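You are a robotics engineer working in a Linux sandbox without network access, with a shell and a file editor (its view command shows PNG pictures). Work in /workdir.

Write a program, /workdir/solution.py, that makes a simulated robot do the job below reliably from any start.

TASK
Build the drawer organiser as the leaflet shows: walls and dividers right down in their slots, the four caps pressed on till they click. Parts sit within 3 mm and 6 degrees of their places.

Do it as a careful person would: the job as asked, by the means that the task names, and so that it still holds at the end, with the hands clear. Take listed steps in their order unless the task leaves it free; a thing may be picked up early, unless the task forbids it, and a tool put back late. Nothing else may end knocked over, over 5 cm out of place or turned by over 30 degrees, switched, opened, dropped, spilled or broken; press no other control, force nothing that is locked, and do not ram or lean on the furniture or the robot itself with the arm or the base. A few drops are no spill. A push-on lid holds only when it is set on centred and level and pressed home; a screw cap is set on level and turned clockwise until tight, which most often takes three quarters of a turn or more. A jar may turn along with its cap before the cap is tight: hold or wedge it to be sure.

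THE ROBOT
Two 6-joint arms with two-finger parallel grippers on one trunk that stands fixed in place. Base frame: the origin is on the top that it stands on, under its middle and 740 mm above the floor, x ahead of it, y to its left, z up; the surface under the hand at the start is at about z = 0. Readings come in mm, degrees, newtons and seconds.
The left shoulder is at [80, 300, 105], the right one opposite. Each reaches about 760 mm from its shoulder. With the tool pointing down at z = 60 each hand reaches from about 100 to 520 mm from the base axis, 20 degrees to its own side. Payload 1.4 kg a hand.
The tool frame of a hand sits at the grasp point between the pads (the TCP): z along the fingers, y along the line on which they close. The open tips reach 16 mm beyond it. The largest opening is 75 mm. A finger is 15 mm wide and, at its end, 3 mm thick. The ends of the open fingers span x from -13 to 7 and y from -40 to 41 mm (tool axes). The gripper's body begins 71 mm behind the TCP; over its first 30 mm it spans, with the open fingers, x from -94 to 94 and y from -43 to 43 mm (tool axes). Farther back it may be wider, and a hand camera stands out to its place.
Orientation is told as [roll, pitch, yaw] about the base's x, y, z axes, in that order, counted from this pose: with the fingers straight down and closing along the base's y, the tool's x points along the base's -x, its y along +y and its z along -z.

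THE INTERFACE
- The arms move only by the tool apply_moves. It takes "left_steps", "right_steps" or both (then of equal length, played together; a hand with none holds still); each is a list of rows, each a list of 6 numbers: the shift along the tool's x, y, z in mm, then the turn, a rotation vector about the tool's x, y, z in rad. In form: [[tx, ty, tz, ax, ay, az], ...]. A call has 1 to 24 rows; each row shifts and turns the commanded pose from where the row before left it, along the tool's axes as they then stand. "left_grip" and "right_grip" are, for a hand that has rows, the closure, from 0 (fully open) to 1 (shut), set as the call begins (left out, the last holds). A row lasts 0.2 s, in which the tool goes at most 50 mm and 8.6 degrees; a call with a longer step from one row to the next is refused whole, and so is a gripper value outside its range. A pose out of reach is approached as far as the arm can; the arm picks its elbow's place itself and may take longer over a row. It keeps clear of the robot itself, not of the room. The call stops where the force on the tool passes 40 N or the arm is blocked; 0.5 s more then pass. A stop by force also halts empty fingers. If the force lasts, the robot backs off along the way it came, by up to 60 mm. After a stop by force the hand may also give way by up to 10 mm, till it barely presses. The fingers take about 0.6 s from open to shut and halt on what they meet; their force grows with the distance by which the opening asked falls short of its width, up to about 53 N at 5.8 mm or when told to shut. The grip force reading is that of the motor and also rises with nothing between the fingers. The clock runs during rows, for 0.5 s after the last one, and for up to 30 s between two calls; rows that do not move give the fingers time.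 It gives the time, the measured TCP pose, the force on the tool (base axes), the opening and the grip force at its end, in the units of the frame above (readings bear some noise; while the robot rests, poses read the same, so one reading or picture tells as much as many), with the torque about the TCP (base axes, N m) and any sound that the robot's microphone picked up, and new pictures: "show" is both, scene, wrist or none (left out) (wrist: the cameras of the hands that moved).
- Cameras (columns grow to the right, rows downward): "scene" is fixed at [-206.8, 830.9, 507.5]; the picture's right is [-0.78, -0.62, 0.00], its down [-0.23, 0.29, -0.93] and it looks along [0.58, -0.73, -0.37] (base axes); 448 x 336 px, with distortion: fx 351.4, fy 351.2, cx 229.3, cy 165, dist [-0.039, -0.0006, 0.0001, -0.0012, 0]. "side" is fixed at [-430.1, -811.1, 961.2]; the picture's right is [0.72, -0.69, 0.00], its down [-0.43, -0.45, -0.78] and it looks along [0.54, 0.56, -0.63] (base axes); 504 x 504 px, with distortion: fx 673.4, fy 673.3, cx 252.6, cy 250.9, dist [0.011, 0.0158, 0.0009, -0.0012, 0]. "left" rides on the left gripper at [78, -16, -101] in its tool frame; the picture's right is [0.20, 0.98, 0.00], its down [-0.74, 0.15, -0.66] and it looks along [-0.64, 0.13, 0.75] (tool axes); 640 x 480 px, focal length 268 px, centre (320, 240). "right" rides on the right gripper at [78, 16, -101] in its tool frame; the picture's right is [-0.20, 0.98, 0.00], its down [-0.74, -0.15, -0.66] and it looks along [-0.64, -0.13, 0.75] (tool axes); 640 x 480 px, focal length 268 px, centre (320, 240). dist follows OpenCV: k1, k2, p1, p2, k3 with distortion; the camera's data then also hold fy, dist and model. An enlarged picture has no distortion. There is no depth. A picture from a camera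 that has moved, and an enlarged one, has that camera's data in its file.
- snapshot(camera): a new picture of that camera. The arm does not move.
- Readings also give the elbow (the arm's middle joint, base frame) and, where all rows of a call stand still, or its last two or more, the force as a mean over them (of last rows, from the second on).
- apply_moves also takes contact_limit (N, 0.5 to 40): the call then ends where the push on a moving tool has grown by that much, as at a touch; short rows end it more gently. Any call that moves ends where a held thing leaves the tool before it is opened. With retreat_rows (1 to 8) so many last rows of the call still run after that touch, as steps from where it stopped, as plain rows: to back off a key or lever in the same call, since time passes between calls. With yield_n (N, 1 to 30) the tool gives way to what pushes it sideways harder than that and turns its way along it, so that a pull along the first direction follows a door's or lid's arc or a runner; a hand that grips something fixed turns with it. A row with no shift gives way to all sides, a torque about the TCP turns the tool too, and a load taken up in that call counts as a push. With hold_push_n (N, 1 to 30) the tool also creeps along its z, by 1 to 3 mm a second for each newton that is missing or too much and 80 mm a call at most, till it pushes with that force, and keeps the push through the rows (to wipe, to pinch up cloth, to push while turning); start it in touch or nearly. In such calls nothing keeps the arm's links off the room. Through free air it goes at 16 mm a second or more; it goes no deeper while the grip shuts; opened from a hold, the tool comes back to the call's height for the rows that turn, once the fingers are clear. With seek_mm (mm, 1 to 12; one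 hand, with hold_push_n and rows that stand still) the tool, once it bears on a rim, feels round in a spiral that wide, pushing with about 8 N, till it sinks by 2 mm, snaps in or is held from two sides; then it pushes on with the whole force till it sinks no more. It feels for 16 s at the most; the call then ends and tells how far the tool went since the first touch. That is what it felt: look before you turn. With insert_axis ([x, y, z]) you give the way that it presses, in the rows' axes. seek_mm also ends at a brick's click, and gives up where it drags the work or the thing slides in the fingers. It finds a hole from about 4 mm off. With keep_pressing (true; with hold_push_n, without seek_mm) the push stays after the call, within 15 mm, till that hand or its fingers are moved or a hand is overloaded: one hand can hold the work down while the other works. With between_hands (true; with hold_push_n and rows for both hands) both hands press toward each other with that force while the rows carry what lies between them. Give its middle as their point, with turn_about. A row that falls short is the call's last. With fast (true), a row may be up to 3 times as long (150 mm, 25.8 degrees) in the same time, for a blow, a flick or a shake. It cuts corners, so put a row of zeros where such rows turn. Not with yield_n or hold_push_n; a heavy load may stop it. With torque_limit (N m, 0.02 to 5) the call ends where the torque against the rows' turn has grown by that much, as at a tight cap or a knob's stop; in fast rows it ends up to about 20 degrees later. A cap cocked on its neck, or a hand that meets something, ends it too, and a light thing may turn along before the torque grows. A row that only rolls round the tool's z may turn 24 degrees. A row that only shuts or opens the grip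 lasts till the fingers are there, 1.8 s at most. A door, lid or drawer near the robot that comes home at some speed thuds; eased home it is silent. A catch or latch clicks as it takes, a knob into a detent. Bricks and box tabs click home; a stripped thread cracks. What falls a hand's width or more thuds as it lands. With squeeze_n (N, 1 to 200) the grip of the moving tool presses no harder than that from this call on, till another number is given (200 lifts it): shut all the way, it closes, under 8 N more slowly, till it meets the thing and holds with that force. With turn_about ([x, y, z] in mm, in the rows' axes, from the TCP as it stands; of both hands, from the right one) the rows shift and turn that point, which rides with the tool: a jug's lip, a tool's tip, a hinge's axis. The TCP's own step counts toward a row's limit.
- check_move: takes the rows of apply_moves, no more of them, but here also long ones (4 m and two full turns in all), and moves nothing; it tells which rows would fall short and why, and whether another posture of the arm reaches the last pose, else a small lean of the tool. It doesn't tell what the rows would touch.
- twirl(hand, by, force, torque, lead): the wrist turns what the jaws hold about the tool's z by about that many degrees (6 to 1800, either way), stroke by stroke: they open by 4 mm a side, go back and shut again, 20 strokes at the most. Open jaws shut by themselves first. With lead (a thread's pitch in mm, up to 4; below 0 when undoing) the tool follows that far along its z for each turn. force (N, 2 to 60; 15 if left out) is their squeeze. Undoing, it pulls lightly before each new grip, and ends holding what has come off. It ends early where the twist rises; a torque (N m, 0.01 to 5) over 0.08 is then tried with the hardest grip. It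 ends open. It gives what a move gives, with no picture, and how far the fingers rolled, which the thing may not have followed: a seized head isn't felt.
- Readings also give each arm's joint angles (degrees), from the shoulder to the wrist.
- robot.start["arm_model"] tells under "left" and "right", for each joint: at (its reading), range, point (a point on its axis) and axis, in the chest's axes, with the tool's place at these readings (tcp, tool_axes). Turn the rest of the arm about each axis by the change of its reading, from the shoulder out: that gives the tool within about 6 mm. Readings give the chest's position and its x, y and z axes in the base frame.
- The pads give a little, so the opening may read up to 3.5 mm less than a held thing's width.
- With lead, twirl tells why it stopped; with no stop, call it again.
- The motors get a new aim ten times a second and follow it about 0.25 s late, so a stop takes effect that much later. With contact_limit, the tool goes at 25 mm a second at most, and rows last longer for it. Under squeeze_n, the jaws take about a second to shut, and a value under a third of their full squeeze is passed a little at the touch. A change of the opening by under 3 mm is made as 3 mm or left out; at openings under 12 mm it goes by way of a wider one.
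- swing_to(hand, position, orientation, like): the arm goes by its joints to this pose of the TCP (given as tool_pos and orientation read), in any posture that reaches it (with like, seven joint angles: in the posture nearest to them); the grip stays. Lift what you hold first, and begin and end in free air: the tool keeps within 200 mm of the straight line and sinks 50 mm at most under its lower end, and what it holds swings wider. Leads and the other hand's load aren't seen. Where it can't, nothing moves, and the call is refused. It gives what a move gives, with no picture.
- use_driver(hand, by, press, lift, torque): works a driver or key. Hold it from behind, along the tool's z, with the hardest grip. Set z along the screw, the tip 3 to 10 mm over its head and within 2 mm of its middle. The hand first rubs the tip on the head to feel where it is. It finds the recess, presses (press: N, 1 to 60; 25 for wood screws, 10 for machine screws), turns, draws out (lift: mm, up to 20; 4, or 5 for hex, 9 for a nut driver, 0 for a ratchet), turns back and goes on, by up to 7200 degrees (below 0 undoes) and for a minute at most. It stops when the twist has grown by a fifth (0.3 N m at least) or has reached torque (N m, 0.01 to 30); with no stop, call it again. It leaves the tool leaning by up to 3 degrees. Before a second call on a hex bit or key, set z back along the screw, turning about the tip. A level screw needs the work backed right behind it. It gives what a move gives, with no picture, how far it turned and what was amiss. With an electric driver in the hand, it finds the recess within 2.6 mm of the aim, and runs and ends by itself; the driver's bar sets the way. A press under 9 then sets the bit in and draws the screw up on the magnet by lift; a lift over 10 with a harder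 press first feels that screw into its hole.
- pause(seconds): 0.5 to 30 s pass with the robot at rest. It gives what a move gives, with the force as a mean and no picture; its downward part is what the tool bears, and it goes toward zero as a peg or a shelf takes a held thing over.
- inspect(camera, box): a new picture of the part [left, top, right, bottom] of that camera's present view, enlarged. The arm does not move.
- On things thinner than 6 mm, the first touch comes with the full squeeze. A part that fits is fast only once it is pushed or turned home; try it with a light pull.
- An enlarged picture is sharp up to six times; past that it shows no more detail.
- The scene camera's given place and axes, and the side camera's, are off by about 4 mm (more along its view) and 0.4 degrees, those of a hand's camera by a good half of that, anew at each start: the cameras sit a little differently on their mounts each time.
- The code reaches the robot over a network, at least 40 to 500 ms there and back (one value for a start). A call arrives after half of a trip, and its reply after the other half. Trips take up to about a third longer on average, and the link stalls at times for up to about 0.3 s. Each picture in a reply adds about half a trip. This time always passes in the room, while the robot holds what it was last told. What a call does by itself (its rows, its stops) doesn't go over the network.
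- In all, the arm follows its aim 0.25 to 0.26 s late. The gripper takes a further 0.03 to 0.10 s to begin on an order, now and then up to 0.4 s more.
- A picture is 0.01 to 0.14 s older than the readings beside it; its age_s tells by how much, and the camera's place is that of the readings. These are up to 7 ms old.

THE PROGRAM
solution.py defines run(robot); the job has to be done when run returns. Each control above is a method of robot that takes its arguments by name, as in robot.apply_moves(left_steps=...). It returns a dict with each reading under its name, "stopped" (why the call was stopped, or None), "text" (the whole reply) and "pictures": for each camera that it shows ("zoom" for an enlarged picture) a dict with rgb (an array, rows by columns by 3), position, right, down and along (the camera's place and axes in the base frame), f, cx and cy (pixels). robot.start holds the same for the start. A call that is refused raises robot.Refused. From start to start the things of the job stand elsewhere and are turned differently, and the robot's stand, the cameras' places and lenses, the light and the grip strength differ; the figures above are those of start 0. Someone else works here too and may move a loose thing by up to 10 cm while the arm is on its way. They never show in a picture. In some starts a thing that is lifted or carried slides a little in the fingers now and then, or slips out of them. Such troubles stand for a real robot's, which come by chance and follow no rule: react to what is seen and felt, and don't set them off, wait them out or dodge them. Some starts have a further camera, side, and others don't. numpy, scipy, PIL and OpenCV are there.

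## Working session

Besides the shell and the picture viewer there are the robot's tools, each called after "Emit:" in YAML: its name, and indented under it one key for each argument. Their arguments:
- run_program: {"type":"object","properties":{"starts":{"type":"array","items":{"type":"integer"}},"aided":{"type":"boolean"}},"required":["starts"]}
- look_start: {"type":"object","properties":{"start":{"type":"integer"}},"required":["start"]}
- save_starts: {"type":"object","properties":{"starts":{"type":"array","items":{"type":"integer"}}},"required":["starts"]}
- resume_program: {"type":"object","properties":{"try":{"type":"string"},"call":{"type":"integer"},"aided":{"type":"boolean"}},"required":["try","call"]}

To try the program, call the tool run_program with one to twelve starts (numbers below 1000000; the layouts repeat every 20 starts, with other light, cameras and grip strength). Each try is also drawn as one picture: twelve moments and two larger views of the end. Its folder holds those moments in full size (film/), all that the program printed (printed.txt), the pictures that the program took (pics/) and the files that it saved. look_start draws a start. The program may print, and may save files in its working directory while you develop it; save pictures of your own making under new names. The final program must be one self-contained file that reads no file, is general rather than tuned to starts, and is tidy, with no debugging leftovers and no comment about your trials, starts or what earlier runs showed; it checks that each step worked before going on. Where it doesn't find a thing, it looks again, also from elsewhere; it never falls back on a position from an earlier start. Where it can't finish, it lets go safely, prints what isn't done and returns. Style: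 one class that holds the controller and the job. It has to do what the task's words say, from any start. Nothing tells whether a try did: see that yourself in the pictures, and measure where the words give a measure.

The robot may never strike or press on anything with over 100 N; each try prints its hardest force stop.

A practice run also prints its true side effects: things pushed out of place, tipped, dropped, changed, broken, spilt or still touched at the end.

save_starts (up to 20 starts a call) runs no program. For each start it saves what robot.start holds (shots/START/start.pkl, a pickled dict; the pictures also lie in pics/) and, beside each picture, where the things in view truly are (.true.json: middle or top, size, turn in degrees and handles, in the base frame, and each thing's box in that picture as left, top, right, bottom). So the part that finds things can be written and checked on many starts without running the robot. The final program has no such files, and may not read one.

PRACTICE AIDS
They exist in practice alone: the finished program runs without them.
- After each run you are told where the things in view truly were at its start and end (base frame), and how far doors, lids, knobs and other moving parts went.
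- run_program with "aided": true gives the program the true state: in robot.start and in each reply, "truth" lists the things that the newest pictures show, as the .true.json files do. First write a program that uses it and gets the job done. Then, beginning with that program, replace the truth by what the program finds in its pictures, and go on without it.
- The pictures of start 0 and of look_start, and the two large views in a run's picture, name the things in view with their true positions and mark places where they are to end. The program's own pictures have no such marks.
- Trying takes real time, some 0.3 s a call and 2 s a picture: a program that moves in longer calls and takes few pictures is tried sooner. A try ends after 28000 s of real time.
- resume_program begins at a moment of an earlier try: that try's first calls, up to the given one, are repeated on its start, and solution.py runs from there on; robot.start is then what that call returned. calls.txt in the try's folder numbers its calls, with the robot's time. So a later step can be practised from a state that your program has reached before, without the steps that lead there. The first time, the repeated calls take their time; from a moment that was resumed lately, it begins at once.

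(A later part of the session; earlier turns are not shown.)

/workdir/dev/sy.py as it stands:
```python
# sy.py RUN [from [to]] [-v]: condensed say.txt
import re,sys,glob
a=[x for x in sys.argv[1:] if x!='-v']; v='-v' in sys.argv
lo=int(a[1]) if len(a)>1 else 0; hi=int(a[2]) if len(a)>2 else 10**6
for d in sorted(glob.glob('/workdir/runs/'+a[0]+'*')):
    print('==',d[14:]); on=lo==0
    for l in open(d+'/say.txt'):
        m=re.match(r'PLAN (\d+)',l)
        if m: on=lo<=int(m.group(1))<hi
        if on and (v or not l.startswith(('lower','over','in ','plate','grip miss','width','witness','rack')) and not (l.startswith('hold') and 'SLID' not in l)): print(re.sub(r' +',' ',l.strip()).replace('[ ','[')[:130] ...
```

Emit:
run_program:
  starts: [220,221,222,223,224,225,226,227,228,229]
  aided: true

```text
start 220: the program ran to its end; ended at 1583 s after 820 calls; force stops 0; side effects: none; picture: runs/041_start220/film.png
truly, at the start (base frame, mm): organiser bottom middle [310.0, -68.0, 6.0], turned -1.0 degrees; corner post middle [377.0, 328.0, 41.0], turned -166.0 degrees; corner post middle [435.0, 96.0, 32.0], turned 102.0 degrees; corner post middle [405.0, 224.0, 41.0], turned -90.0 degrees; corner post middle [375.0, 130.0, 41.0], turned -27.0 degrees; long organiser wall middle [248.0, 255.0, 37.0], turned -90.0 degrees; short organiser wall middle [353.0, -248.0, 37.0], turned -11.0 degrees; long organiser wall middle [294.0, 255.0, 37.0], turned -90.0 degrees; short organiser wall middle [344.0, -295.0, 37.0], turned -11.0 degrees; long divider middle [340.0, 255.0, 37.0], turned -90.0 degrees; cross divider middle [335.0, -342.0, 37.0], turned -11.0 degrees; cross divider middle [326.0, -389.0, 37.0], turned -11.0 degrees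; cross divider middle [317.0, -436.0, 37.0], turned -11.0 degrees; post cap middle [438.0, 359.0, 18.0], turned 39.0 degrees; post cap middle [470.0, 286.0, 19.0], turned -90.0 degrees; post cap middle [470.0, 224.0, 19.0], turned -90.0 degrees
truly, at the end (base frame, mm): organiser bottom middle [301.0, -75.0, 6.0], turned -3.0 degrees; corner post middle [419.0, -169.0, 35.0], turned 87.0 degrees; corner post middle [428.0, 7.0, 35.0], turned 179.0 degrees; corner post middle [182.0, 19.0, 35.0], turned -93.0 degrees; corner post middle [174.0, -156.0, 35.0], turned -2.0 degrees; long organiser wall middle [305.0, 13.0, 40.0], turned -3.0 degrees; short organiser wall middle [424.0, -82.0, 40.0], turned 87.0 degrees; long organiser wall middle [502.0, -344.0, 28.0], turned 78.0 degrees; short organiser wall middle [178.0, -68.0, 40.0], turned 87.0 degrees; long divider middle [341.0, 255.0, 37.0], turned -90.0 degrees; cross divider middle [335.0, -342.0, 37.0], turned -11.0 degrees; cross divider middle [326.0, -389.0, 37.0], turned -11.0 degrees; cross divider middle [317.0, -436.0, 37.0], turned -11.0 degrees; post cap middle [439.0, 359.0, 18.0], turned 39.0 degrees; post cap middle [471.0, 286.0, 19.0], turned -90.0 degrees; post cap middle [471.0, 224.0, 19.0], turned -90.0 degrees
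Stopped: too many failures (dev)
Not done: long wall, long divider, cross divider, cross divider, cross divider, cap, cap, cap, cap
failed 9

start 221: the program ran to its end; ended at 1604 s after 716 calls; force stops 0; side effects: none; picture: runs/041_start221/film.png
truly, at the start (base frame, mm): organiser bottom middle [351.0, 23.0, 6.0], turned -177.0 degrees; corner post middle [405.0, 448.0, 41.0], turned -90.0 degrees; corner post middle [390.0, 201.0, 32.0], turned -43.0 degrees; corner post middle [405.0, 324.0, 41.0], turned -90.0 degrees; corner post middle [405.0, 262.0, 41.0], turned -90.0 degrees; long organiser wall middle [248.0, 355.0, 37.0], turned -90.0 degrees; short organiser wall middle [335.0, -160.0, 37.0], turned 0.0 degrees; long organiser wall middle [294.0, 355.0, 37.0], turned -90.0 degrees; short organiser wall middle [335.0, -208.0, 37.0], turned 0.0 degrees; long divider middle [340.0, 355.0, 37.0], turned -90.0 degrees; cross divider middle [335.0, -256.0, 37.0], turned 0.0 degrees; cross divider middle [334.0, -304.0, 37.0], turned 0.0 degrees; cross divider middle [334.0, -352.0, 37.0], turned 0.0 degrees; post cap middle [496.0, 455.0, 18.0], turned -170.0 degrees; post cap middle [431.0, 376.0, 18.0], turned 86.0 degrees; post cap middle [470.0, 324.0, 19.0], turned -90.0 degrees
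truly, at the end (base frame, mm): organiser bottom middle [351.0, 23.0, 6.0], turned -177.0 degrees; corner post middle [233.0, -72.0, 35.0], turned 3.0 degrees; corner post middle [469.0, 118.0, 35.0], turned -176.0 degrees; corner post middle [223.0, 104.0, 35.0], turned -87.0 degrees; corner post middle [479.0, -58.0, 35.0], turned 93.0 degrees; long organiser wall middle [356.0, -65.0, 40.0], turned -177.0 degrees; short organiser wall middle [474.0, 30.0, 40.0], turned -87.0 degrees; long organiser wall middle [346.0, 111.0, 40.0], turned -177.0 degrees; short organiser wall middle [228.0, 15.0, 40.0], turned 93.0 degrees; long divider middle [351.0, 22.0, 40.0], turned -177.0 degrees; cross divider middle [420.0, 26.0, 40.0], turned 93.0 degrees; cross divider middle [367.0, 23.0, 40.0], turned 93.0 degrees; cross divider middle [305.0, 20.0, 40.0], turned 93.0 degrees; post cap middle [479.0, -58.0, 68.0], turned -177.0 degrees; post cap middle [469.0, 118.0, 68.0], turned 93.0 degrees; post cap middle [233.0, -72.0, 68.0], turned -177.0 degrees
The organiser is built.
failed 0

start 222: the program ran to its end; ended at 1517 s after 740 calls; force stops 0; side effects: none; picture: runs/041_start222/film.png
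truly, at the start (base frame, mm): organiser bottom middle [325.0, 47.0, 6.0], turned 91.0 degrees; corner post middle [405.0, 448.0, 41.0], turned -90.0 degrees; corner post middle [470.0, 234.0, 41.0], turned -148.0 degrees; corner post middle [369.0, 308.0, 38.0], turned -5.0 degrees; corner post middle [384.0, 166.0, 24.0], turned 30.0 degrees; long organiser wall middle [248.0, 355.0, 37.0], turned -90.0 degrees; short organiser wall middle [283.0, -167.0, 37.0], turned 4.0 degrees; long organiser wall middle [294.0, 355.0, 37.0], turned -90.0 degrees; short organiser wall middle [286.0, -214.0, 37.0], turned 4.0 degrees; long divider middle [338.0, 355.0, 37.0], turned -90.0 degrees; cross divider middle [289.0, -262.0, 37.0], turned 4.0 degrees; cross divider middle [293.0, -310.0, 37.0], turned 4.0 degrees; cross divider middle [296.0, -358.0, 37.0], turned 4.0 degrees; post cap middle [470.0, 448.0, 19.0], turned -90.0 degrees; post cap middle [446.0, 361.0, 17.0], turned 33.0 degrees; post cap middle [494.0, 306.0, 17.0], turned 55.0 degrees
truly, at the end (base frame, mm): organiser bottom middle [325.0, 47.0, 6.0], turned 91.0 degrees; corner post middle [240.0, -77.0, 35.0], turned 2.0 degrees; corner post middle [411.0, 172.0, 35.0], turned -179.0 degrees; corner post middle [235.0, 169.0, 35.0], turned -89.0 degrees; corner post middle [416.0, -74.0, 35.0], turned 91.0 degrees; long organiser wall middle [413.0, 49.0, 40.0], turned 91.0 degrees; short organiser wall middle [328.0, -76.0, 40.0], turned 1.0 degrees; long organiser wall middle [237.0, 46.0, 40.0], turned 91.0 degrees; short organiser wall middle [323.0, 170.0, 40.0], turned 1.0 degrees; long divider middle [325.0, 47.0, 40.0], turned 91.0 degrees; cross divider middle [325.0, 32.0, 40.0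], turned 1.0 degrees; cross divider middle [326.0, -23.0, 40.0], turned 1.0 degrees; cross divider middle [324.0, 94.0, 40.0], turned 1.0 degrees; post cap middle [416.0, -74.0, 68.0], turned -179.0 degrees; post cap middle [240.0, -77.0, 68.0], turned -178.0 degrees; post cap middle [235.0, 169.0, 68.0], turned -89.0 degrees
The organiser is built.
failed 0

start 223: the program ran to its end; ended at 1746 s after 766 calls; force stops 0; side effects: none; picture: runs/041_start223/film.png
truly, at the start (base frame, mm): organiser bottom middle [360.0, -50.0, 6.0], turned -90.0 degrees; corner post middle [398.0, 350.0, 41.0], turned -93.0 degrees; corner post middle [524.0, 85.0, 32.0], turned -73.0 degrees; corner post middle [392.0, 226.0, 41.0], turned -93.0 degrees; corner post middle [389.0, 164.0, 41.0], turned -93.0 degrees; long organiser wall middle [237.0, 265.0, 37.0], turned -93.0 degrees; short organiser wall middle [322.0, -244.0, 37.0], turned -7.0 degrees; long organiser wall middle [283.0, 263.0, 37.0], turned -93.0 degrees; short organiser wall middle [316.0, -292.0, 37.0], turned -7.0 degrees; long divider middle [329.0, 260.0, 37.0], turned -93.0 degrees; cross divider middle [310.0, -339.0, 37.0], turned -7.0 degrees; cross divider middle [304.0, -387.0, 37.0], turned -7.0 degrees; cross divider middle [298.0, -435.0, 37.0], turned -7.0 degrees; post cap middle [463.0, 347.0, 19.0], turned -93.0 degrees; post cap middle [434.0, 277.0, 18.0], turned -80.0 degrees; post cap middle [481.0, 227.0, 17.0], turned 2.0 degrees
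truly, at the end (base frame, mm): organiser bottom middle [360.0, -50.0, 6.0], turned -90.0 degrees; corner post middle [272.0, -173.0, 35.0], turned 0.0 degrees; corner post middle [448.0, 73.0, 35.0], turned 180.0 degrees; corner post middle [448.0, -173.0, 35.0], turned 90.0 degrees; corner post middle [272.0, 73.0, 35.0], turned -90.0 degrees; long organiser wall middle [448.0, -50.0, 40.0], turned -90.0 degrees; short organiser wall middle [360.0, 73.0, 40.0], turned 0.0 degrees; long organiser wall middle [272.0, -50.0, 40.0], turned -90.0 degrees; short organiser wall middle [361.0, -173.0, 40.0], turned 0.0 degrees; long divider middle [361.0, -50.0, 40.0], turned -90.0 degrees; cross divider middle [360.0, 20.0, 40.0], turned 0.0 degrees; cross divider middle [360.0, -34.0, 40.0], turned 0.0 degrees; cross divider middle [361.0, -96.0, 40.0], turned 0.0 degrees; post cap middle [272.0, 73.0, 68.0], turned 0.0 degrees; post cap middle [448.0, 73.0, 68.0], turned -91.0 degrees; post cap middle [272.0, -173.0, 68.0], turned 0.0 degrees
The organiser is built.
failed 0

start 224: the program ran to its end; ended at 2108 s after 850 calls; force stops 0; side effects: none; picture: runs/041_start224/film.png
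truly, at the start (base frame, mm): organiser bottom middle [371.0, -158.0, 6.0], turned -1.0 degrees; corner post middle [355.0, 248.0, 41.0], turned -90.0 degrees; corner post middle [355.0, 186.0, 41.0], turned -90.0 degrees; corner post middle [393.0, 7.0, 18.0], turned 29.0 degrees; corner post middle [319.0, 56.0, 37.0], turned 90.0 degrees; long organiser wall middle [198.0, 155.0, 37.0], turned -90.0 degrees; short organiser wall middle [239.0, -365.0, 37.0], turned 5.0 degrees; long organiser wall middle [244.0, 155.0, 37.0], turned -90.0 degrees; short organiser wall middle [243.0, -412.0, 37.0], turned 5.0 degrees; long divider middle [288.0, 155.0, 37.0], turned -90.0 degrees; cross divider middle [247.0, -460.0, 37.0], turned 5.0 degrees; cross divider middle [250.0, -508.0, 37.0], turned 5.0 degrees; cross divider middle [254.0, -556.0, 37.0], turned 5.0 degrees; post cap middle [451.0, 240.0, 18.0], turned 85.0 degrees; post cap middle [420.0, 186.0, 19.0], turned -90.0 degrees; post cap middle [383.0, 136.0, 18.0], turned 122.0 degrees
truly, at the end (base frame, mm): organiser bottom middle [371.0, -158.0, 6.0], turned -1.0 degrees; corner post middle [492.0, -248.0, 35.0], turned 89.0 degrees; corner post middle [496.0, -72.0, 35.0], turned 179.0 degrees; corner post middle [250.0, -67.0, 35.0], turned -92.0 degrees; corner post middle [246.0, -243.0, 35.0], turned -1.0 degrees; long organiser wall middle [373.0, -69.0, 40.0], turned 179.0 degrees; short organiser wall middle [494.0, -160.0, 40.0], turned -91.0 degrees; long organiser wall middle [369.0, -246.0, 40.0], turned 179.0 degrees; short organiser wall middle [248.0, -155.0, 40.0], turned 89.0 degrees; long divider middle [371.0, -158.0, 40.0], turned 179.0 degrees; cross divider middle [441.0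, -159.0, 40.0], turned -91.0 degrees; cross divider middle [387.0, -158.0, 40.0], turned 89.0 degrees; cross divider middle [325.0, -157.0, 40.0], turned 88.0 degrees; post cap middle [246.0, -243.0, 68.0], turned -2.0 degrees; post cap middle [250.0, -67.0, 68.0], turned -92.0 degrees; post cap middle [492.0, -248.0, 68.0], turned 89.0 degrees
The organiser is built.
failed 2

start 225: the program ran to its end; ended at 1988 s after 941 calls; force stops 0; side effects: none; picture: runs/041_start225/film.png
truly, at the start (base frame, mm): organiser bottom middle [393.0, 20.0, 6.0], turned -176.0 degrees; corner post middle [405.0, 448.0, 41.0], turned -90.0 degrees; corner post middle [405.0, 386.0, 41.0], turned -90.0 degrees; corner post middle [443.0, 232.0, 41.0], turned 159.0 degrees; corner post middle [438.0, 280.0, 41.0], turned -21.0 degrees; long organiser wall middle [248.0, 355.0, 37.0], turned -90.0 degrees; short organiser wall middle [341.0, -155.0, 37.0], turned 4.0 degrees; long organiser wall middle [294.0, 355.0, 37.0], turned -90.0 degrees; short organiser wall middle [344.0, -203.0, 37.0], turned 4.0 degrees; long divider middle [340.0, 355.0, 37.0], turned -90.0 degrees; cross divider middle [347.0, -251.0, 37.0], turned 4.0 degrees; cross divider middle [351.0, -298.0, 37.0], turned 4.0 degrees; cross divider middle [354.0, -346.0, 37.0], turned 4.0 degrees; post cap middle [470.0, 448.0, 19.0], turned -90.0 degrees; post cap middle [501.0, 386.0, 18.0], turned 59.0 degrees; post cap middle [527.0, 277.0, 15.0], turned 97.0 degrees
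truly, at the end (base frame, mm): organiser bottom middle [393.0, 19.0, 6.0], turned -176.0 degrees; corner post middle [264.0, 98.0, 35.0], turned -86.0 degrees; corner post middle [277.0, -78.0, 35.0], turned 4.0 degrees; corner post middle [522.0, -59.0, 35.0], turned 94.0 degrees; corner post middle [509.0, 116.0, 35.0], turned -176.0 degrees; long organiser wall middle [400.0, -69.0, 40.0], turned -176.0 degrees; short organiser wall middle [516.0, 28.0, 40.0], turned -86.0 degrees; long organiser wall middle [387.0, 107.0, 40.0], turned -176.0 degrees; short organiser wall middle [270.0, 10.0, 40.0], turned 94.0 degrees; long divider middle [394.0, 19.0, 40.0], turned -176.0 degrees; cross divider middle [463.0, 24.0, 40.0], turned 94.0 degrees; cross divider middle [410.0, 20.0, 40.0], turned 94.0 degrees; cross divider middle [348.0, 15.0, 40.0], turned 94.0 degrees; post cap middle [277.0, -78.0, 68.0], turned -176.0 degrees; post cap middle [509.0, 116.0, 68.0], turned 94.0 degrees; post cap middle [264.0, 98.0, 68.0], turned -86.0 degrees
The organiser is built.
failed 1

start 226: the program ran to its end; ended at 1857 s after 939 calls; force stops 0; side effects: none; picture: runs/041_start226/film.png
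truly, at the start (base frame, mm): organiser bottom middle [355.0, -167.0, 6.0], turned 3.0 degrees; corner post middle [405.0, 248.0, 41.0], turned -90.0 degrees; corner post middle [405.0, 186.0, 41.0], turned -90.0 degrees; corner post middle [365.0, 93.0, 21.0], turned 18.0 degrees; corner post middle [455.0, -7.0, 12.0], turned 60.0 degrees; long organiser wall middle [248.0, 155.0, 37.0], turned -90.0 degrees; short organiser wall middle [282.0, -345.0, 37.0], turned 10.0 degrees; long organiser wall middle [294.0, 155.0, 37.0], turned -90.0 degrees; short organiser wall middle [290.0, -392.0, 37.0], turned 10.0 degrees; long divider middle [340.0, 155.0, 37.0], turned -90.0 degrees; cross divider middle [298.0, -440.0, 37.0], turned 10.0 degrees; cross divider middle [307.0, -487.0, 37.0], turned 10.0 degrees; cross divider middle [315.0, -534.0, 37.0], turned 10.0 degrees; post cap middle [470.0, 248.0, 19.0], turned -90.0 degrees; post cap middle [433.0, 146.0, 17.0], turned -8.0 degrees; post cap middle [470.0, 124.0, 19.0], turned -90.0 degrees
truly, at the end (base frame, mm): organiser bottom middle [356.0, -167.0, 6.0], turned 3.0 degrees; corner post middle [483.0, -249.0, 35.0], turned 93.0 degrees; corner post middle [474.0, -73.0, 35.0], turned -177.0 degrees; corner post middle [228.0, -86.0, 35.0], turned -87.0 degrees; corner post middle [237.0, -261.0, 35.0], turned 3.0 degrees; long organiser wall middle [351.0, -79.0, 40.0], turned -177.0 degrees; short organiser wall middle [478.0, -160.0, 40.0], turned 93.0 degrees; long organiser wall middle [360.0, -255.0, 40.0], turned -177.0 degrees; short organiser wall middle [232.0, -173.0, 40.0], turned 93.0 degrees; long divider middle [355.0, -166.0, 40.0], turned -177.0 degrees; cross divider middle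 [425.0, -163.0, 40.0], turned 93.0 degrees; cross divider middle [371.0, -166.0, 40.0], turned 93.0 degrees; cross divider middle [309.0, -169.0, 40.0], turned 93.0 degrees; post cap middle [237.0, -261.0, 68.0], turned 93.0 degrees; post cap middle [474.0, -73.0, 68.0], turned 3.0 degrees; post cap middle [228.0, -86.0, 68.0], turned -177.0 degrees
The organiser is built.
failed 4

start 227: the program ran to its end; ended at 2020 s after 849 calls; force stops 0; side effects: none; picture: runs/041_start227/film.png
truly, at the start (base frame, mm): organiser bottom middle [440.0, 56.0, 6.0], turned 89.0 degrees; corner post middle [405.0, 448.0, 41.0], turned -90.0 degrees; corner post middle [405.0, 386.0, 41.0], turned -90.0 degrees; corner post middle [405.0, 324.0, 41.0], turned -90.0 degrees; corner post middle [405.0, 262.0, 41.0], turned -90.0 degrees; long organiser wall middle [248.0, 355.0, 37.0], turned -90.0 degrees; short organiser wall middle [333.0, -158.0, 37.0], turned 12.0 degrees; long organiser wall middle [294.0, 355.0, 37.0], turned -90.0 degrees; short organiser wall middle [343.0, -205.0, 37.0], turned 12.0 degrees; long divider middle [340.0, 355.0, 37.0], turned -90.0 degrees; cross divider middle [352.0, -252.0, 37.0], turned 12.0 degrees; cross divider middle [362.0, -299.0, 37.0], turned 12.0 degrees; cross divider middle [372.0, -346.0, 37.0], turned 12.0 degrees; post cap middle [451.0, 465.0, 18.0], turned 60.0 degrees; post cap middle [500.0, 370.0, 18.0], turned -62.0 degrees; post cap middle [470.0, 324.0, 19.0], turned -90.0 degrees
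truly, at the end (base frame, mm): organiser bottom middle [440.0, 56.0, 6.0], turned 89.0 degrees; corner post middle [354.0, 180.0, 35.0], turned -91.0 degrees; corner post middle [531.0, 178.0, 35.0], turned 179.0 degrees; corner post middle [526.0, -69.0, 35.0], turned 89.0 degrees; corner post middle [350.0, -65.0, 35.0], turned -1.0 degrees; long organiser wall middle [352.0, 57.0, 40.0], turned 89.0 degrees; short organiser wall middle [438.0, -67.0, 40.0], turned -1.0 degrees; long organiser wall middle [528.0, 55.0, 40.0], turned 89.0 degrees; short organiser wall middle [442.0, 179.0, 40.0], turned -1.0 degrees; long divider middle [440.0, 56.0, 40.0], turned 89.0 degrees; cross divider middle [439.0, -14.0, 40.0], turned -1.0 degrees; cross divider middle [440.0, 40.0, 40.0], turned -1.0 degrees; cross divider middle [441.0, 102.0, 40.0], turned -1.0 degrees; post cap middle [350.0, -65.0, 68.0], turned -1.0 degrees; post cap middle [531.0, 178.0, 68.0], turned -91.0 degrees; post cap middle [354.0, 180.0, 68.0], turned 89.0 degrees
The organiser is built.
failed 0

start 228: the program ran to its end; ended at 1805 s after 889 calls; force stops 0; side effects: none; picture: runs/041_start228/film.png
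truly, at the start (base frame, mm): organiser bottom middle [374.0, -148.0, 6.0], turned -172.0 degrees; corner post middle [405.0, 298.0, 41.0], turned -90.0 degrees; corner post middle [535.0, 49.0, 32.0], turned 177.0 degrees; corner post middle [372.0, 183.0, 41.0], turned 11.0 degrees; corner post middle [377.0, 127.0, 41.0], turned 93.0 degrees; long organiser wall middle [248.0, 205.0, 37.0], turned -90.0 degrees; short organiser wall middle [294.0, -315.0, 37.0], turned -4.0 degrees; long organiser wall middle [294.0, 205.0, 37.0], turned -90.0 degrees; short organiser wall middle [291.0, -363.0, 37.0], turned -4.0 degrees; long divider middle [340.0, 205.0, 37.0], turned -90.0 degrees; cross divider middle [288.0, -410.0, 37.0], turned -4.0 degrees; cross divider middle [285.0, -458.0, 37.0], turned -4.0 degrees; cross divider middle [282.0, -506.0, 37.0], turned -4.0 degrees; post cap middle [502.0, 299.0, 18.0], turned 73.0 degrees; post cap middle [431.0, 241.0, 17.0], turned 69.0 degrees; post cap middle [470.0, 174.0, 19.0], turned -90.0 degrees
truly, at the end (base frame, mm): organiser bottom middle [374.0, -148.0, 6.0], turned -172.0 degrees; corner post middle [265.0, -253.0, 35.0], turned 8.0 degrees; corner post middle [483.0, -43.0, 35.0], turned -172.0 degrees; corner post middle [239.0, -79.0, 35.0], turned -81.0 degrees; corner post middle [508.0, -217.0, 35.0], turned 98.0 degrees; long organiser wall middle [361.0, -61.0, 40.0], turned -172.0 degrees; short organiser wall middle [496.0, -130.0, 40.0], turned -82.0 degrees; long organiser wall middle [386.0, -235.0, 40.0], turned -172.0 degrees; short organiser wall middle [252.0, -166.0, 40.0], turned 98.0 degrees; long divider middle [374.0, -148.0, 40.0], turned -172.0 degrees; cross divider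 middle [443.0, -138.0, 40.0], turned 98.0 degrees; cross divider middle [390.0, -146.0, 40.0], turned 98.0 degrees; cross divider middle [329.0, -155.0, 40.0], turned 98.0 degrees; post cap middle [239.0, -79.0, 68.0], turned 9.0 degrees; post cap middle [483.0, -43.0, 68.0], turned 8.0 degrees; post cap middle [508.0, -217.0, 68.0], turned -172.0 degrees
The organiser is built.
failed 0

start 229: the program ran to its end; ended at 1622 s after 799 calls; force stops 0; side effects: none; picture: runs/041_start229/film.png
truly, at the start (base frame, mm): organiser bottom middle [325.0, -61.0, 6.0], turned -92.0 degrees; corner post middle [372.0, 363.0, 41.0], turned 8.0 degrees; corner post middle [405.0, 286.0, 41.0], turned -90.0 degrees; corner post middle [405.0, 224.0, 41.0], turned -90.0 degrees; corner post middle [462.0, 67.0, 12.0], turned 39.0 degrees; long organiser wall middle [248.0, 255.0, 37.0], turned -90.0 degrees; short organiser wall middle [338.0, -267.0, 37.0], turned -6.0 degrees; long organiser wall middle [294.0, 255.0, 37.0], turned -90.0 degrees; short organiser wall middle [332.0, -315.0, 37.0], turned -6.0 degrees; long divider middle [340.0, 255.0, 37.0], turned -90.0 degrees; cross divider middle [327.0, -363.0, 37.0], turned -6.0 degrees; cross divider middle [322.0, -411.0, 37.0], turned -6.0 degrees; cross divider middle [317.0, -458.0, 37.0], turned -6.0 degrees; post cap middle [470.0, 348.0, 19.0], turned -90.0 degrees; post cap middle [470.0, 286.0, 19.0], turned -90.0 degrees; post cap middle [470.0, 224.0, 19.0], turned -90.0 degrees
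truly, at the end (base frame, mm): organiser bottom middle [325.0, -61.0, 6.0], turned -92.0 degrees; corner post middle [418.0, 59.0, 35.0], turned 178.0 degrees; corner post middle [408.0, -187.0, 35.0], turned 88.0 degrees; corner post middle [232.0, -181.0, 35.0], turned -2.0 degrees; corner post middle [241.0, 65.0, 35.0], turned -92.0 degrees; long organiser wall middle [413.0, -64.0, 40.0], turned -92.0 degrees; short organiser wall middle [329.0, 62.0, 40.0], turned -2.0 degrees; long organiser wall middle [236.0, -57.0, 40.0], turned -92.0 degrees; short organiser wall middle [319.0, -184.0, 40.0], turned -2.0 degrees; long divider middle [324.0, -60.0, 40.0], turned -92.0 degrees; cross divider middle [324.0, -44.0, 40.0], turned -2.0 degrees; cross divider middle [326.0, 10.0, 40.0], turned -2.0 degrees; cross divider middle [322.0, -106.0, 40.0], turned -2.0 degrees; post cap middle [241.0, 65.0, 68.0], turned -2.0 degrees; post cap middle [408.0, -187.0, 68.0], turned 178.0 degrees; post cap middle [418.0, 59.0, 68.0], turned -92.0 degrees
The organiser is built.
failed 3
```

```bash
cd /workdir/dev; python3 sy.py 041_start220 280 2000 | head -150
```

```text
== 041_start220
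PLAN 283 post held [384. 228. 18.] -> [-123. 88.] left put 0.73 t10 cpu40 mb409
calibrate right 0.85 440
calibrate left 0.80 230
calibrate right 0.94 57
calibrate left 0.88 514
calibrate right 0.82 572
seat post 0.79 0.79 254 [-0.1]
seat post 0.85 0.85 451 [0.1]
seat post 0.78 0.78 422 [-0.1]
seat post 0.97 0.97 94 [-0.2]
checkpoint longwall 306 t11 cpu42 mb409
PLAN 306 short wall loose [332. -245. 9.] -> [123. 0.] right put 1.79 t11 cpu42 mb409
sight short wall right q 0.91 132 [1. -0.1 0. 0.1 -0.1 -0.2]
PLAN 312 short wall held [333. -245. 9.] -> [123. 0.] right put 1.15 t11 cpu42 mb409
calibrate right 0.83 213
PLAN 333 long wall loose [228. 257. 8.] -> [0. 88.] left put 1.43 t12 cpu43 mb409
sight long wall left q 0.70 179 [-0. -1.3 0.6 -0.1 -0.4 -0.5]
PLAN 345 long wall held [228. 256. 8.] -> [0. 88.] left put 0.88 t12 cpu43 mb409
calibrate left 0.78 302
hold 1 0.72 0.81 88 mv 3.38 SLID [2.3 0.5 -1.4 0. 0.8 -0. ]
calibrate right 0.82 855
calibrate left 0.76 307
calibrate right 0.85 237
PLAN 368 short wall loose [323. -292. 9.] -> [-123. 0.] right put 1.33 t13 cpu44 mb409
sight short wall right q 0.92 134 [1.2 -0.2 0. 0.3 -0.1 -0. ]
PLAN 377 short wall held [324. -292. 9.] -> [-123. 0.] right put 0.81 t13 cpu44 mb409
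calibrate right 0.85 479
calibrate left 0.79 264
calibrate right 0.84 477
calibrate left 0.87 184
calibrate left 0.83 931
calibrate right 0.84 785
seat long wall 0.83 0.82 430 [0.1 -0.1]
seat short wall 0.83 0.82 189 [-0.2 0. ]
seat short wall 0.80 0.81 250 [0.1 -0.1]
seat post 0.00 0.20 38 [33.9]
seat post 0.60 0.60 98 [0.8]
seat post 0.79 0.79 378 [0.]
seat post 0.85 0.85 308 [0.3]
calibrate left 0.88 342
calibrate right 0.91 223
seat post 0.91 0.92 281 [0.5]
PLAN 428 long wall loose [274. 258. 8.] -> [0. -88.] left put 2.52 t16 cpu47 mb409
sight long wall left q 0.79 149 [0.7 0.2 0.6 0.2 0.1 -0.5]
PLAN 437 long wall held [275. 258. 8.] -> [0. -88.] left put 1.68 t16 cpu48 mb409
calibrate left 0.83 486
hold 1 0.60 0.91 80 mv 25.81 SLID [-0.3 0.5 11.4 0.7 7.2 0.2]
calibrate right 0.86 523
calibrate left 0.84 487
calibrate right 0.84 347
hold 2 0.46 0.80 225 mv 15.51 SLID [0.4 -0.7 -9. -0.1 -3.1 0.1]
FAILED 447
PLAN 447 long wall held [275. 258. 8.] -> [0. -88.] left put 6.65 t17 cpu49 mb409
calibrate right 0.91 252
calibrate left 0.84 396
calibrate right 0.95 260
calibrate right 0.80 220
calibrate left 0.85 394
calibrate right 0.82 214
calibrate right 0.90 203
calibrate left 0.83 397
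calibrate right 0.93 210
FAILED 516
PLAN 516 long wall held [275. 258. 8.] -> [0. -88.] left put 9.33 t20 cpu51 mb409
calibrate right 0.82 284
calibrate left 0.81 411
calibrate right 0.85 194
calibrate right 0.74 293
calibrate left 0.87 399
calibrate right 0.79 283
hold 2 0.42 0.84 240 mv 9.36 SLID [-1.3 -0.9 3.8 0.1 -1.9 0.5]
calibrate right 0.89 203
calibrate left 0.86 447
calibrate right 0.93 206
FAILED 585
PLAN 585 long wall held [275. 258. 8.] -> [0. -88.] left put 11.20 t23 cpu53 mb409
calibrate right 0.85 293
calibrate left 0.84 473
calibrate right 0.86 159
calibrate right 0.79 287
calibrate left 0.85 473
calibrate right 0.75 143
calibrate right 0.85 340
calibrate left 0.85 488
calibrate right 0.86 341
FAILED 656
LAY DOWN 656
calibrate left 0.80 575
calibrate right 0.85 544
seat long wall 0.89 0.89 271 [-0.2 0.1]
seat short wall 0.84 0.77 268 [0.4 -0.2]
seat short wall 0.00 0.42 16 [38.2 23.5]
seat post 0.78 0.78 276 [0.1]
seat post 0.58 0.34 39 [0.2]
seat post 0.65 0.67 262 [-0.1]
seat post 0.00 0.00 0 [0.]
calibrate left 0.85 799
calibrate right 0.81 659
seat short wall 0.88 0.88 284 [-0.1 -0.3]
calibrate left 0.79 1109
calibrate right 0.87 372
seat post 0.81 0.81 209 [0.2]
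examine long wall [398.4 79.9 2.7] q 0.69 mg 160.44 col 1.05 tilt 89.94
PLAN 699 long wall loose [399. 52. 3.] -> [0. -88.] left hand over 14.67 t28 cpu62 mb420
sight long wall left q 0.92 133 [3. 0.1 0.9 -0.3 0.4 0.2]
FAILED 713
examine long wall [397.9 64. 2.6] q 0.86 mg 165.77 col 0.99 tilt 90.45
PLAN 719 long wall loose [397. 37. 3.] -> [0. -88.] left hand over 15.77 t28 cpu66 mb420
sight long wall left q 0.90 124 [3. -1. 1.9 -0.9 0.5 -0.1]
[735] STOP stopped in row 4 (left hand): the held thing left the tool; the commanded pose is now the measured one
FAILED 739
examine long wall [395.6 60.2 2.8] q 0.85 mg 166.21 col 0.99 tilt 90.95
PLAN 745 long wall loose [395. 33. 3.] -> [0. -88.] left hand over 16.34 t29 cpu70 mb420
sight long wall left q 0.89 126 [1.6 -0.9 0.2 -0.8 0.1 0.1]
FAILED 764
examine long wall [394.4 60.9 2.5] q 0.88 mg 193.16 col 1.02 tilt 90.17
PLAN 771 long wall loose [394. 33. 3.] -> [0. -88.] left hand over 14.49 t29 cpu74 mb420
sight long wall left q 0.86 120 [2.9 -2. 1.9 -0.4 0.6 -0.3]
PLAN 785 long wall held [397. 31. 5.] -> [0. -88.] left hand over 9.84 t30 cpu75 mb420
hold 1 0.70 0.84 133 mv 2.52 SLID [-0.1 -0.9 0.5 0.3 1.1 -1.2]
FAILED 792
PLAN 792 long wall held [397. 31. 5.] -> [0. -88.] left hand over 9.97 t30 cpu76 mb420
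sight long wall right q 0.76 238 [0.3 -0.3 -0.3 -0.2 -0.1 -0.1]
PLAN 809 long wall held [311. 80. 138.] -> [0. -88.] right put 0.94 t31 cpu76 mb420
calibrate right 0.31 360
calibrate right 0.82 339
FAILED 812
TRACE Traceback (most recent call last):
File "solution.py", line 2409, in run
stage()
~~~~~^^
File "solution.py", line 2389, in build
self.advance(kinds)
~~~~~~~~~~~~^^^^^^^
File "solution.py", line 2331, in advance
failed(self, done)
~~~~~~^^^^^^^^^^^^
File "solution.py", line 2475, in failed
if FAILS[0]>=MAXFAIL: raise RuntimeError('too many failures (dev)')
^^^^^^^^^^^^^^^^^^^^^^^^^^^^^^^^^^^^^^^^^^^^^
RuntimeError: too many failures (dev)

checkpoint end 820 t31 cpu77 mb426
```

```bash
cd /workdir/dev; python3 sy.py 041_start220 428 660 -v | grep -v "^calibrate\|^witness" | head -120; ls ../runs/041_start220/o04[3-9]* ../runs/041_start220/o05[0-2]*
```

```text
== 041_start220
PLAN 428 long wall loose [274. 258. 8.] -> [0. -88.] left put 2.52 t16 cpu47 mb409
sight long wall left q 0.79 149 [0.7 0.2 0.6 0.2 0.1 -0.5]
grip miss [1. -0. -0.1]
width 5.50
PLAN 437 long wall held [275. 258. 8.] -> [0. -88.] left put 1.68 t16 cpu48 mb409
plate left 1 [-0.1 -1. -0.1]
hold 1 0.60 0.91 80 mv 25.81 SLID [-0.3 0.5 11.4 0.7 7.2 0.2]
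plate right 1 [0.5 0.3 0.3]
plate left 0 [0. 0.1 -0.2]
hold 2 0.46 0.80 225 mv 15.51 SLID [0.4 -0.7 -9. -0.1 -3.1 0.1]
FAILED 447
PLAN 447 long wall held [275. 258. 8.] -> [0. -88.] left put 6.65 t17 cpu49 mb409
plate right 1 [-0.2 0.4 -0.1]
plate left 0 [0.1 0.3 0.1]
hold 2 0.78 0.80 185 mv 0.11 [-0.6 -0.3 -1.2 -0.1 0.1 0.1]
over [-4.4 7.7 60.3 -4.5 8. 56. ]
in 461 [-1.4 11.9 55.1 -1.4 12.9 54.9]
over [-5.9 5.7 58.9 -6. 5.6 55.1]
in 468 [-4.1 11.8 55.4 -4.1 12.5 55.6]
plate right 1 [0.2 -0.5 0.2]
plate left 0 [-1.6 0.4 -0.3]
hold 2 0.82 0.85 207 mv 0.25 [0.7 -0. 0.3 -0. 0.2 0. ]
over [-9.4 22.5 61.2 -9.6 23.5 52.9]
in 484 [-11.6 28.7 54. -11.8 29.2 44.5]
over [-8.3 20.7 61.7 -8.5 21.5 52.7]
in 491 [-10.1 28.5 53.7 -10.3 29.1 44.5]
plate right 1 [-0. -0. 0.]
plate left 0 [-0.2 0.5 -0.1]
hold 2 0.82 0.82 183 mv 0.25 [0.3 -0.2 -0.4 -0.1 -0.5 0.1]
over [-10.4 23. 60.7 -10.6 22.4 50.9]
in 507 [-10. 27.2 54.5 -10.1 27. 46.5]
over [-10.2 23.7 61. -10.4 23.9 51.1]
in 514 [-10.5 28.8 54.4 -10.7 28.3 45.8]
FAILED 516
PLAN 516 long wall held [275. 258. 8.] -> [0. -88.] left put 9.33 t20 cpu51 mb409
plate right 1 [0.5 -1.1 -0. ]
plate left 0 [-0.9 0.4 -0.2]
hold 2 0.86 0.87 256 mv 0.21 [0.2 0.8 0.4 -0.1 -0.2 -0.5]
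over [-10.4 23.1 60. -10.6 23.6 50.6]
in 530 [-9.8 27.8 55.2 -10. 28.3 47.3]
over [-11.8 23.4 59.7 -12. 24.6 49.9]
in 537 [-12.6 30.8 54.6 -12.8 29.7 46.9]
plate right 1 [1.1 -0.5 0.3]
plate left 0 [-0.7 0.3 -0.2]
hold 2 0.42 0.84 240 mv 9.36 SLID [-1.3 -0.9 3.8 0.1 -1.9 0.5]
over [-9.8 21.5 58.5 -10. 23.2 50.1]
in 553 [-10.7 26.9 53.6 -10.8 24.9 45.7]
over [-9.8 20.7 58.7 -9.9 21.8 51.3]
in 560 [-10.8 24.7 53.8 -10.9 23.6 47.3]
plate right 1 [0.4 0.2 0.1]
plate left 0 [-0.2 0.6 -0.1]
hold 2 0.80 0.84 210 mv 0.59 [-0.2 0.3 -1.2 -0.1 -0.4 -0.2]
over [-7.2 20.6 59. -7.3 21.6 52.2]
in 576 [-8. 22.7 54.3 -8.1 24.2 46.9]
over [-7.8 22.5 57.3 -8. 23.3 49. ]
in 583 [-8.1 23.4 53.1 -8.3 23.4 44.7]
FAILED 585
PLAN 585 long wall held [275. 258. 8.] -> [0. -88.] left put 11.20 t23 cpu53 mb409
plate right 1 [-0.5 -0.1 0. ]
plate left 0 [-0.2 -0. -0.1]
hold 2 0.85 0.86 214 mv 0.09 [-0.6 -0.2 -0.2 0.1 -0.7 0.1]
over [-7.5 20.6 59.1 -7.6 21.2 52.5]
in 599 [-9.1 24.7 53.5 -9.2 23.7 46.7]
over [-8.3 22.4 54.3 -8.5 21.7 46.3]
in 606 [-9.3 25.1 52.9 -9.5 26.3 45.3]
plate right 1 [0.7 -0.1 0.3]
plate left 0 [0. -0. -0.1]
hold 2 0.83 0.83 241 mv 0.12 [-0.3 0.3 0.5 -0.2 -0.8 -0.2]
over [-3.9 4.3 58.1 -3.9 5.8 54.4]
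in 623 [-5.3 10.6 53.7 -5.4 7.8 52.9]
over [-4.4 7.1 58.6 -4.5 7.2 55.4]
in 630 [-5.2 12. 53.4 -5.2 10.1 52.6]
plate right 1 [-0.2 -0.3 0.1]
plate left 0 [0.7 0.2 -0.1]
hold 2 0.86 0.85 168 mv 0.09 [-0.3 0.1 -0. 0.1 -0.2 -0. ]
over [-1.8 1.8 58.2 -1.8 1.7 56.7]
in 647 [-2.7 3.2 52.7 -2.7 1.7 52.6]
over [-4.4 3. 58.1 -4.5 3.1 56. ]
in 654 [-5.7 6.1 52.2 -5.7 5.5 50.8]
FAILED 656
LAY DOWN 656
plate left 1 [0.6 -0.5 -0. ]
plate right 0 [0.1 0.3 0. ]
seat long wall 0.89 0.89 271 [-0.2 0.1]
seat short wall 0.84 0.77 268 [0.4 -0.2]
seat short wall 0.00 0.42 16 [38.2 23.5]
seat post 0.78 0.78 276 [0.1]
seat post 0.58 0.34 39 [0.2]
seat post 0.65 0.67 262 [-0.1]
seat post 0.00 0.00 0 [0.]
plate left 1 [-0.2 -0.1 -0.3]
plate right 0 [-0.2 -0.1 0.1]
seat short wall 0.88 0.88 284 [-0.1 -0.3]
plate left 1 [0.2 0.2 0. ]
plate right 0 [-0. 0.2 0. ]
seat post 0.81 0.81 209 [0.2]
rack still 0.62 1372
rack still 0.56 284
examine long wall [398.4 79.9 2.7] q 0.69 mg 160.44 col 1.05 tilt 89.94
../runs/041_start220/o0431_sight.jpg
../runs/041_start220/o0441_plate.jpg
../runs/041_start220/o0442_hold.jpg
../runs/041_start220/o0444_plate.jpg
../runs/041_start220/o0445_plate.jpg
../runs/041_start220/o0447_hold.jpg
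../runs/041_start220/o0451_plate.jpg
../runs/041_start220/o0452_plate.jpg
../runs/041_start220/o0454_hold.jpg
../runs/041_start220/o0474_plate.jpg
../runs/041_start220/o0475_plate.jpg
../runs/041_start220/o0477_hold.jpg
../runs/041_start220/o0497_plate.jpg
../runs/041_start220/o0498_plate.jpg
../runs/041_start220/o0500_hold.jpg
../runs/041_start220/o0520_plate.jpg
../runs/041_start220/o0521_plate.jpg
../runs/041_start220/o0523_hold.jpg
```

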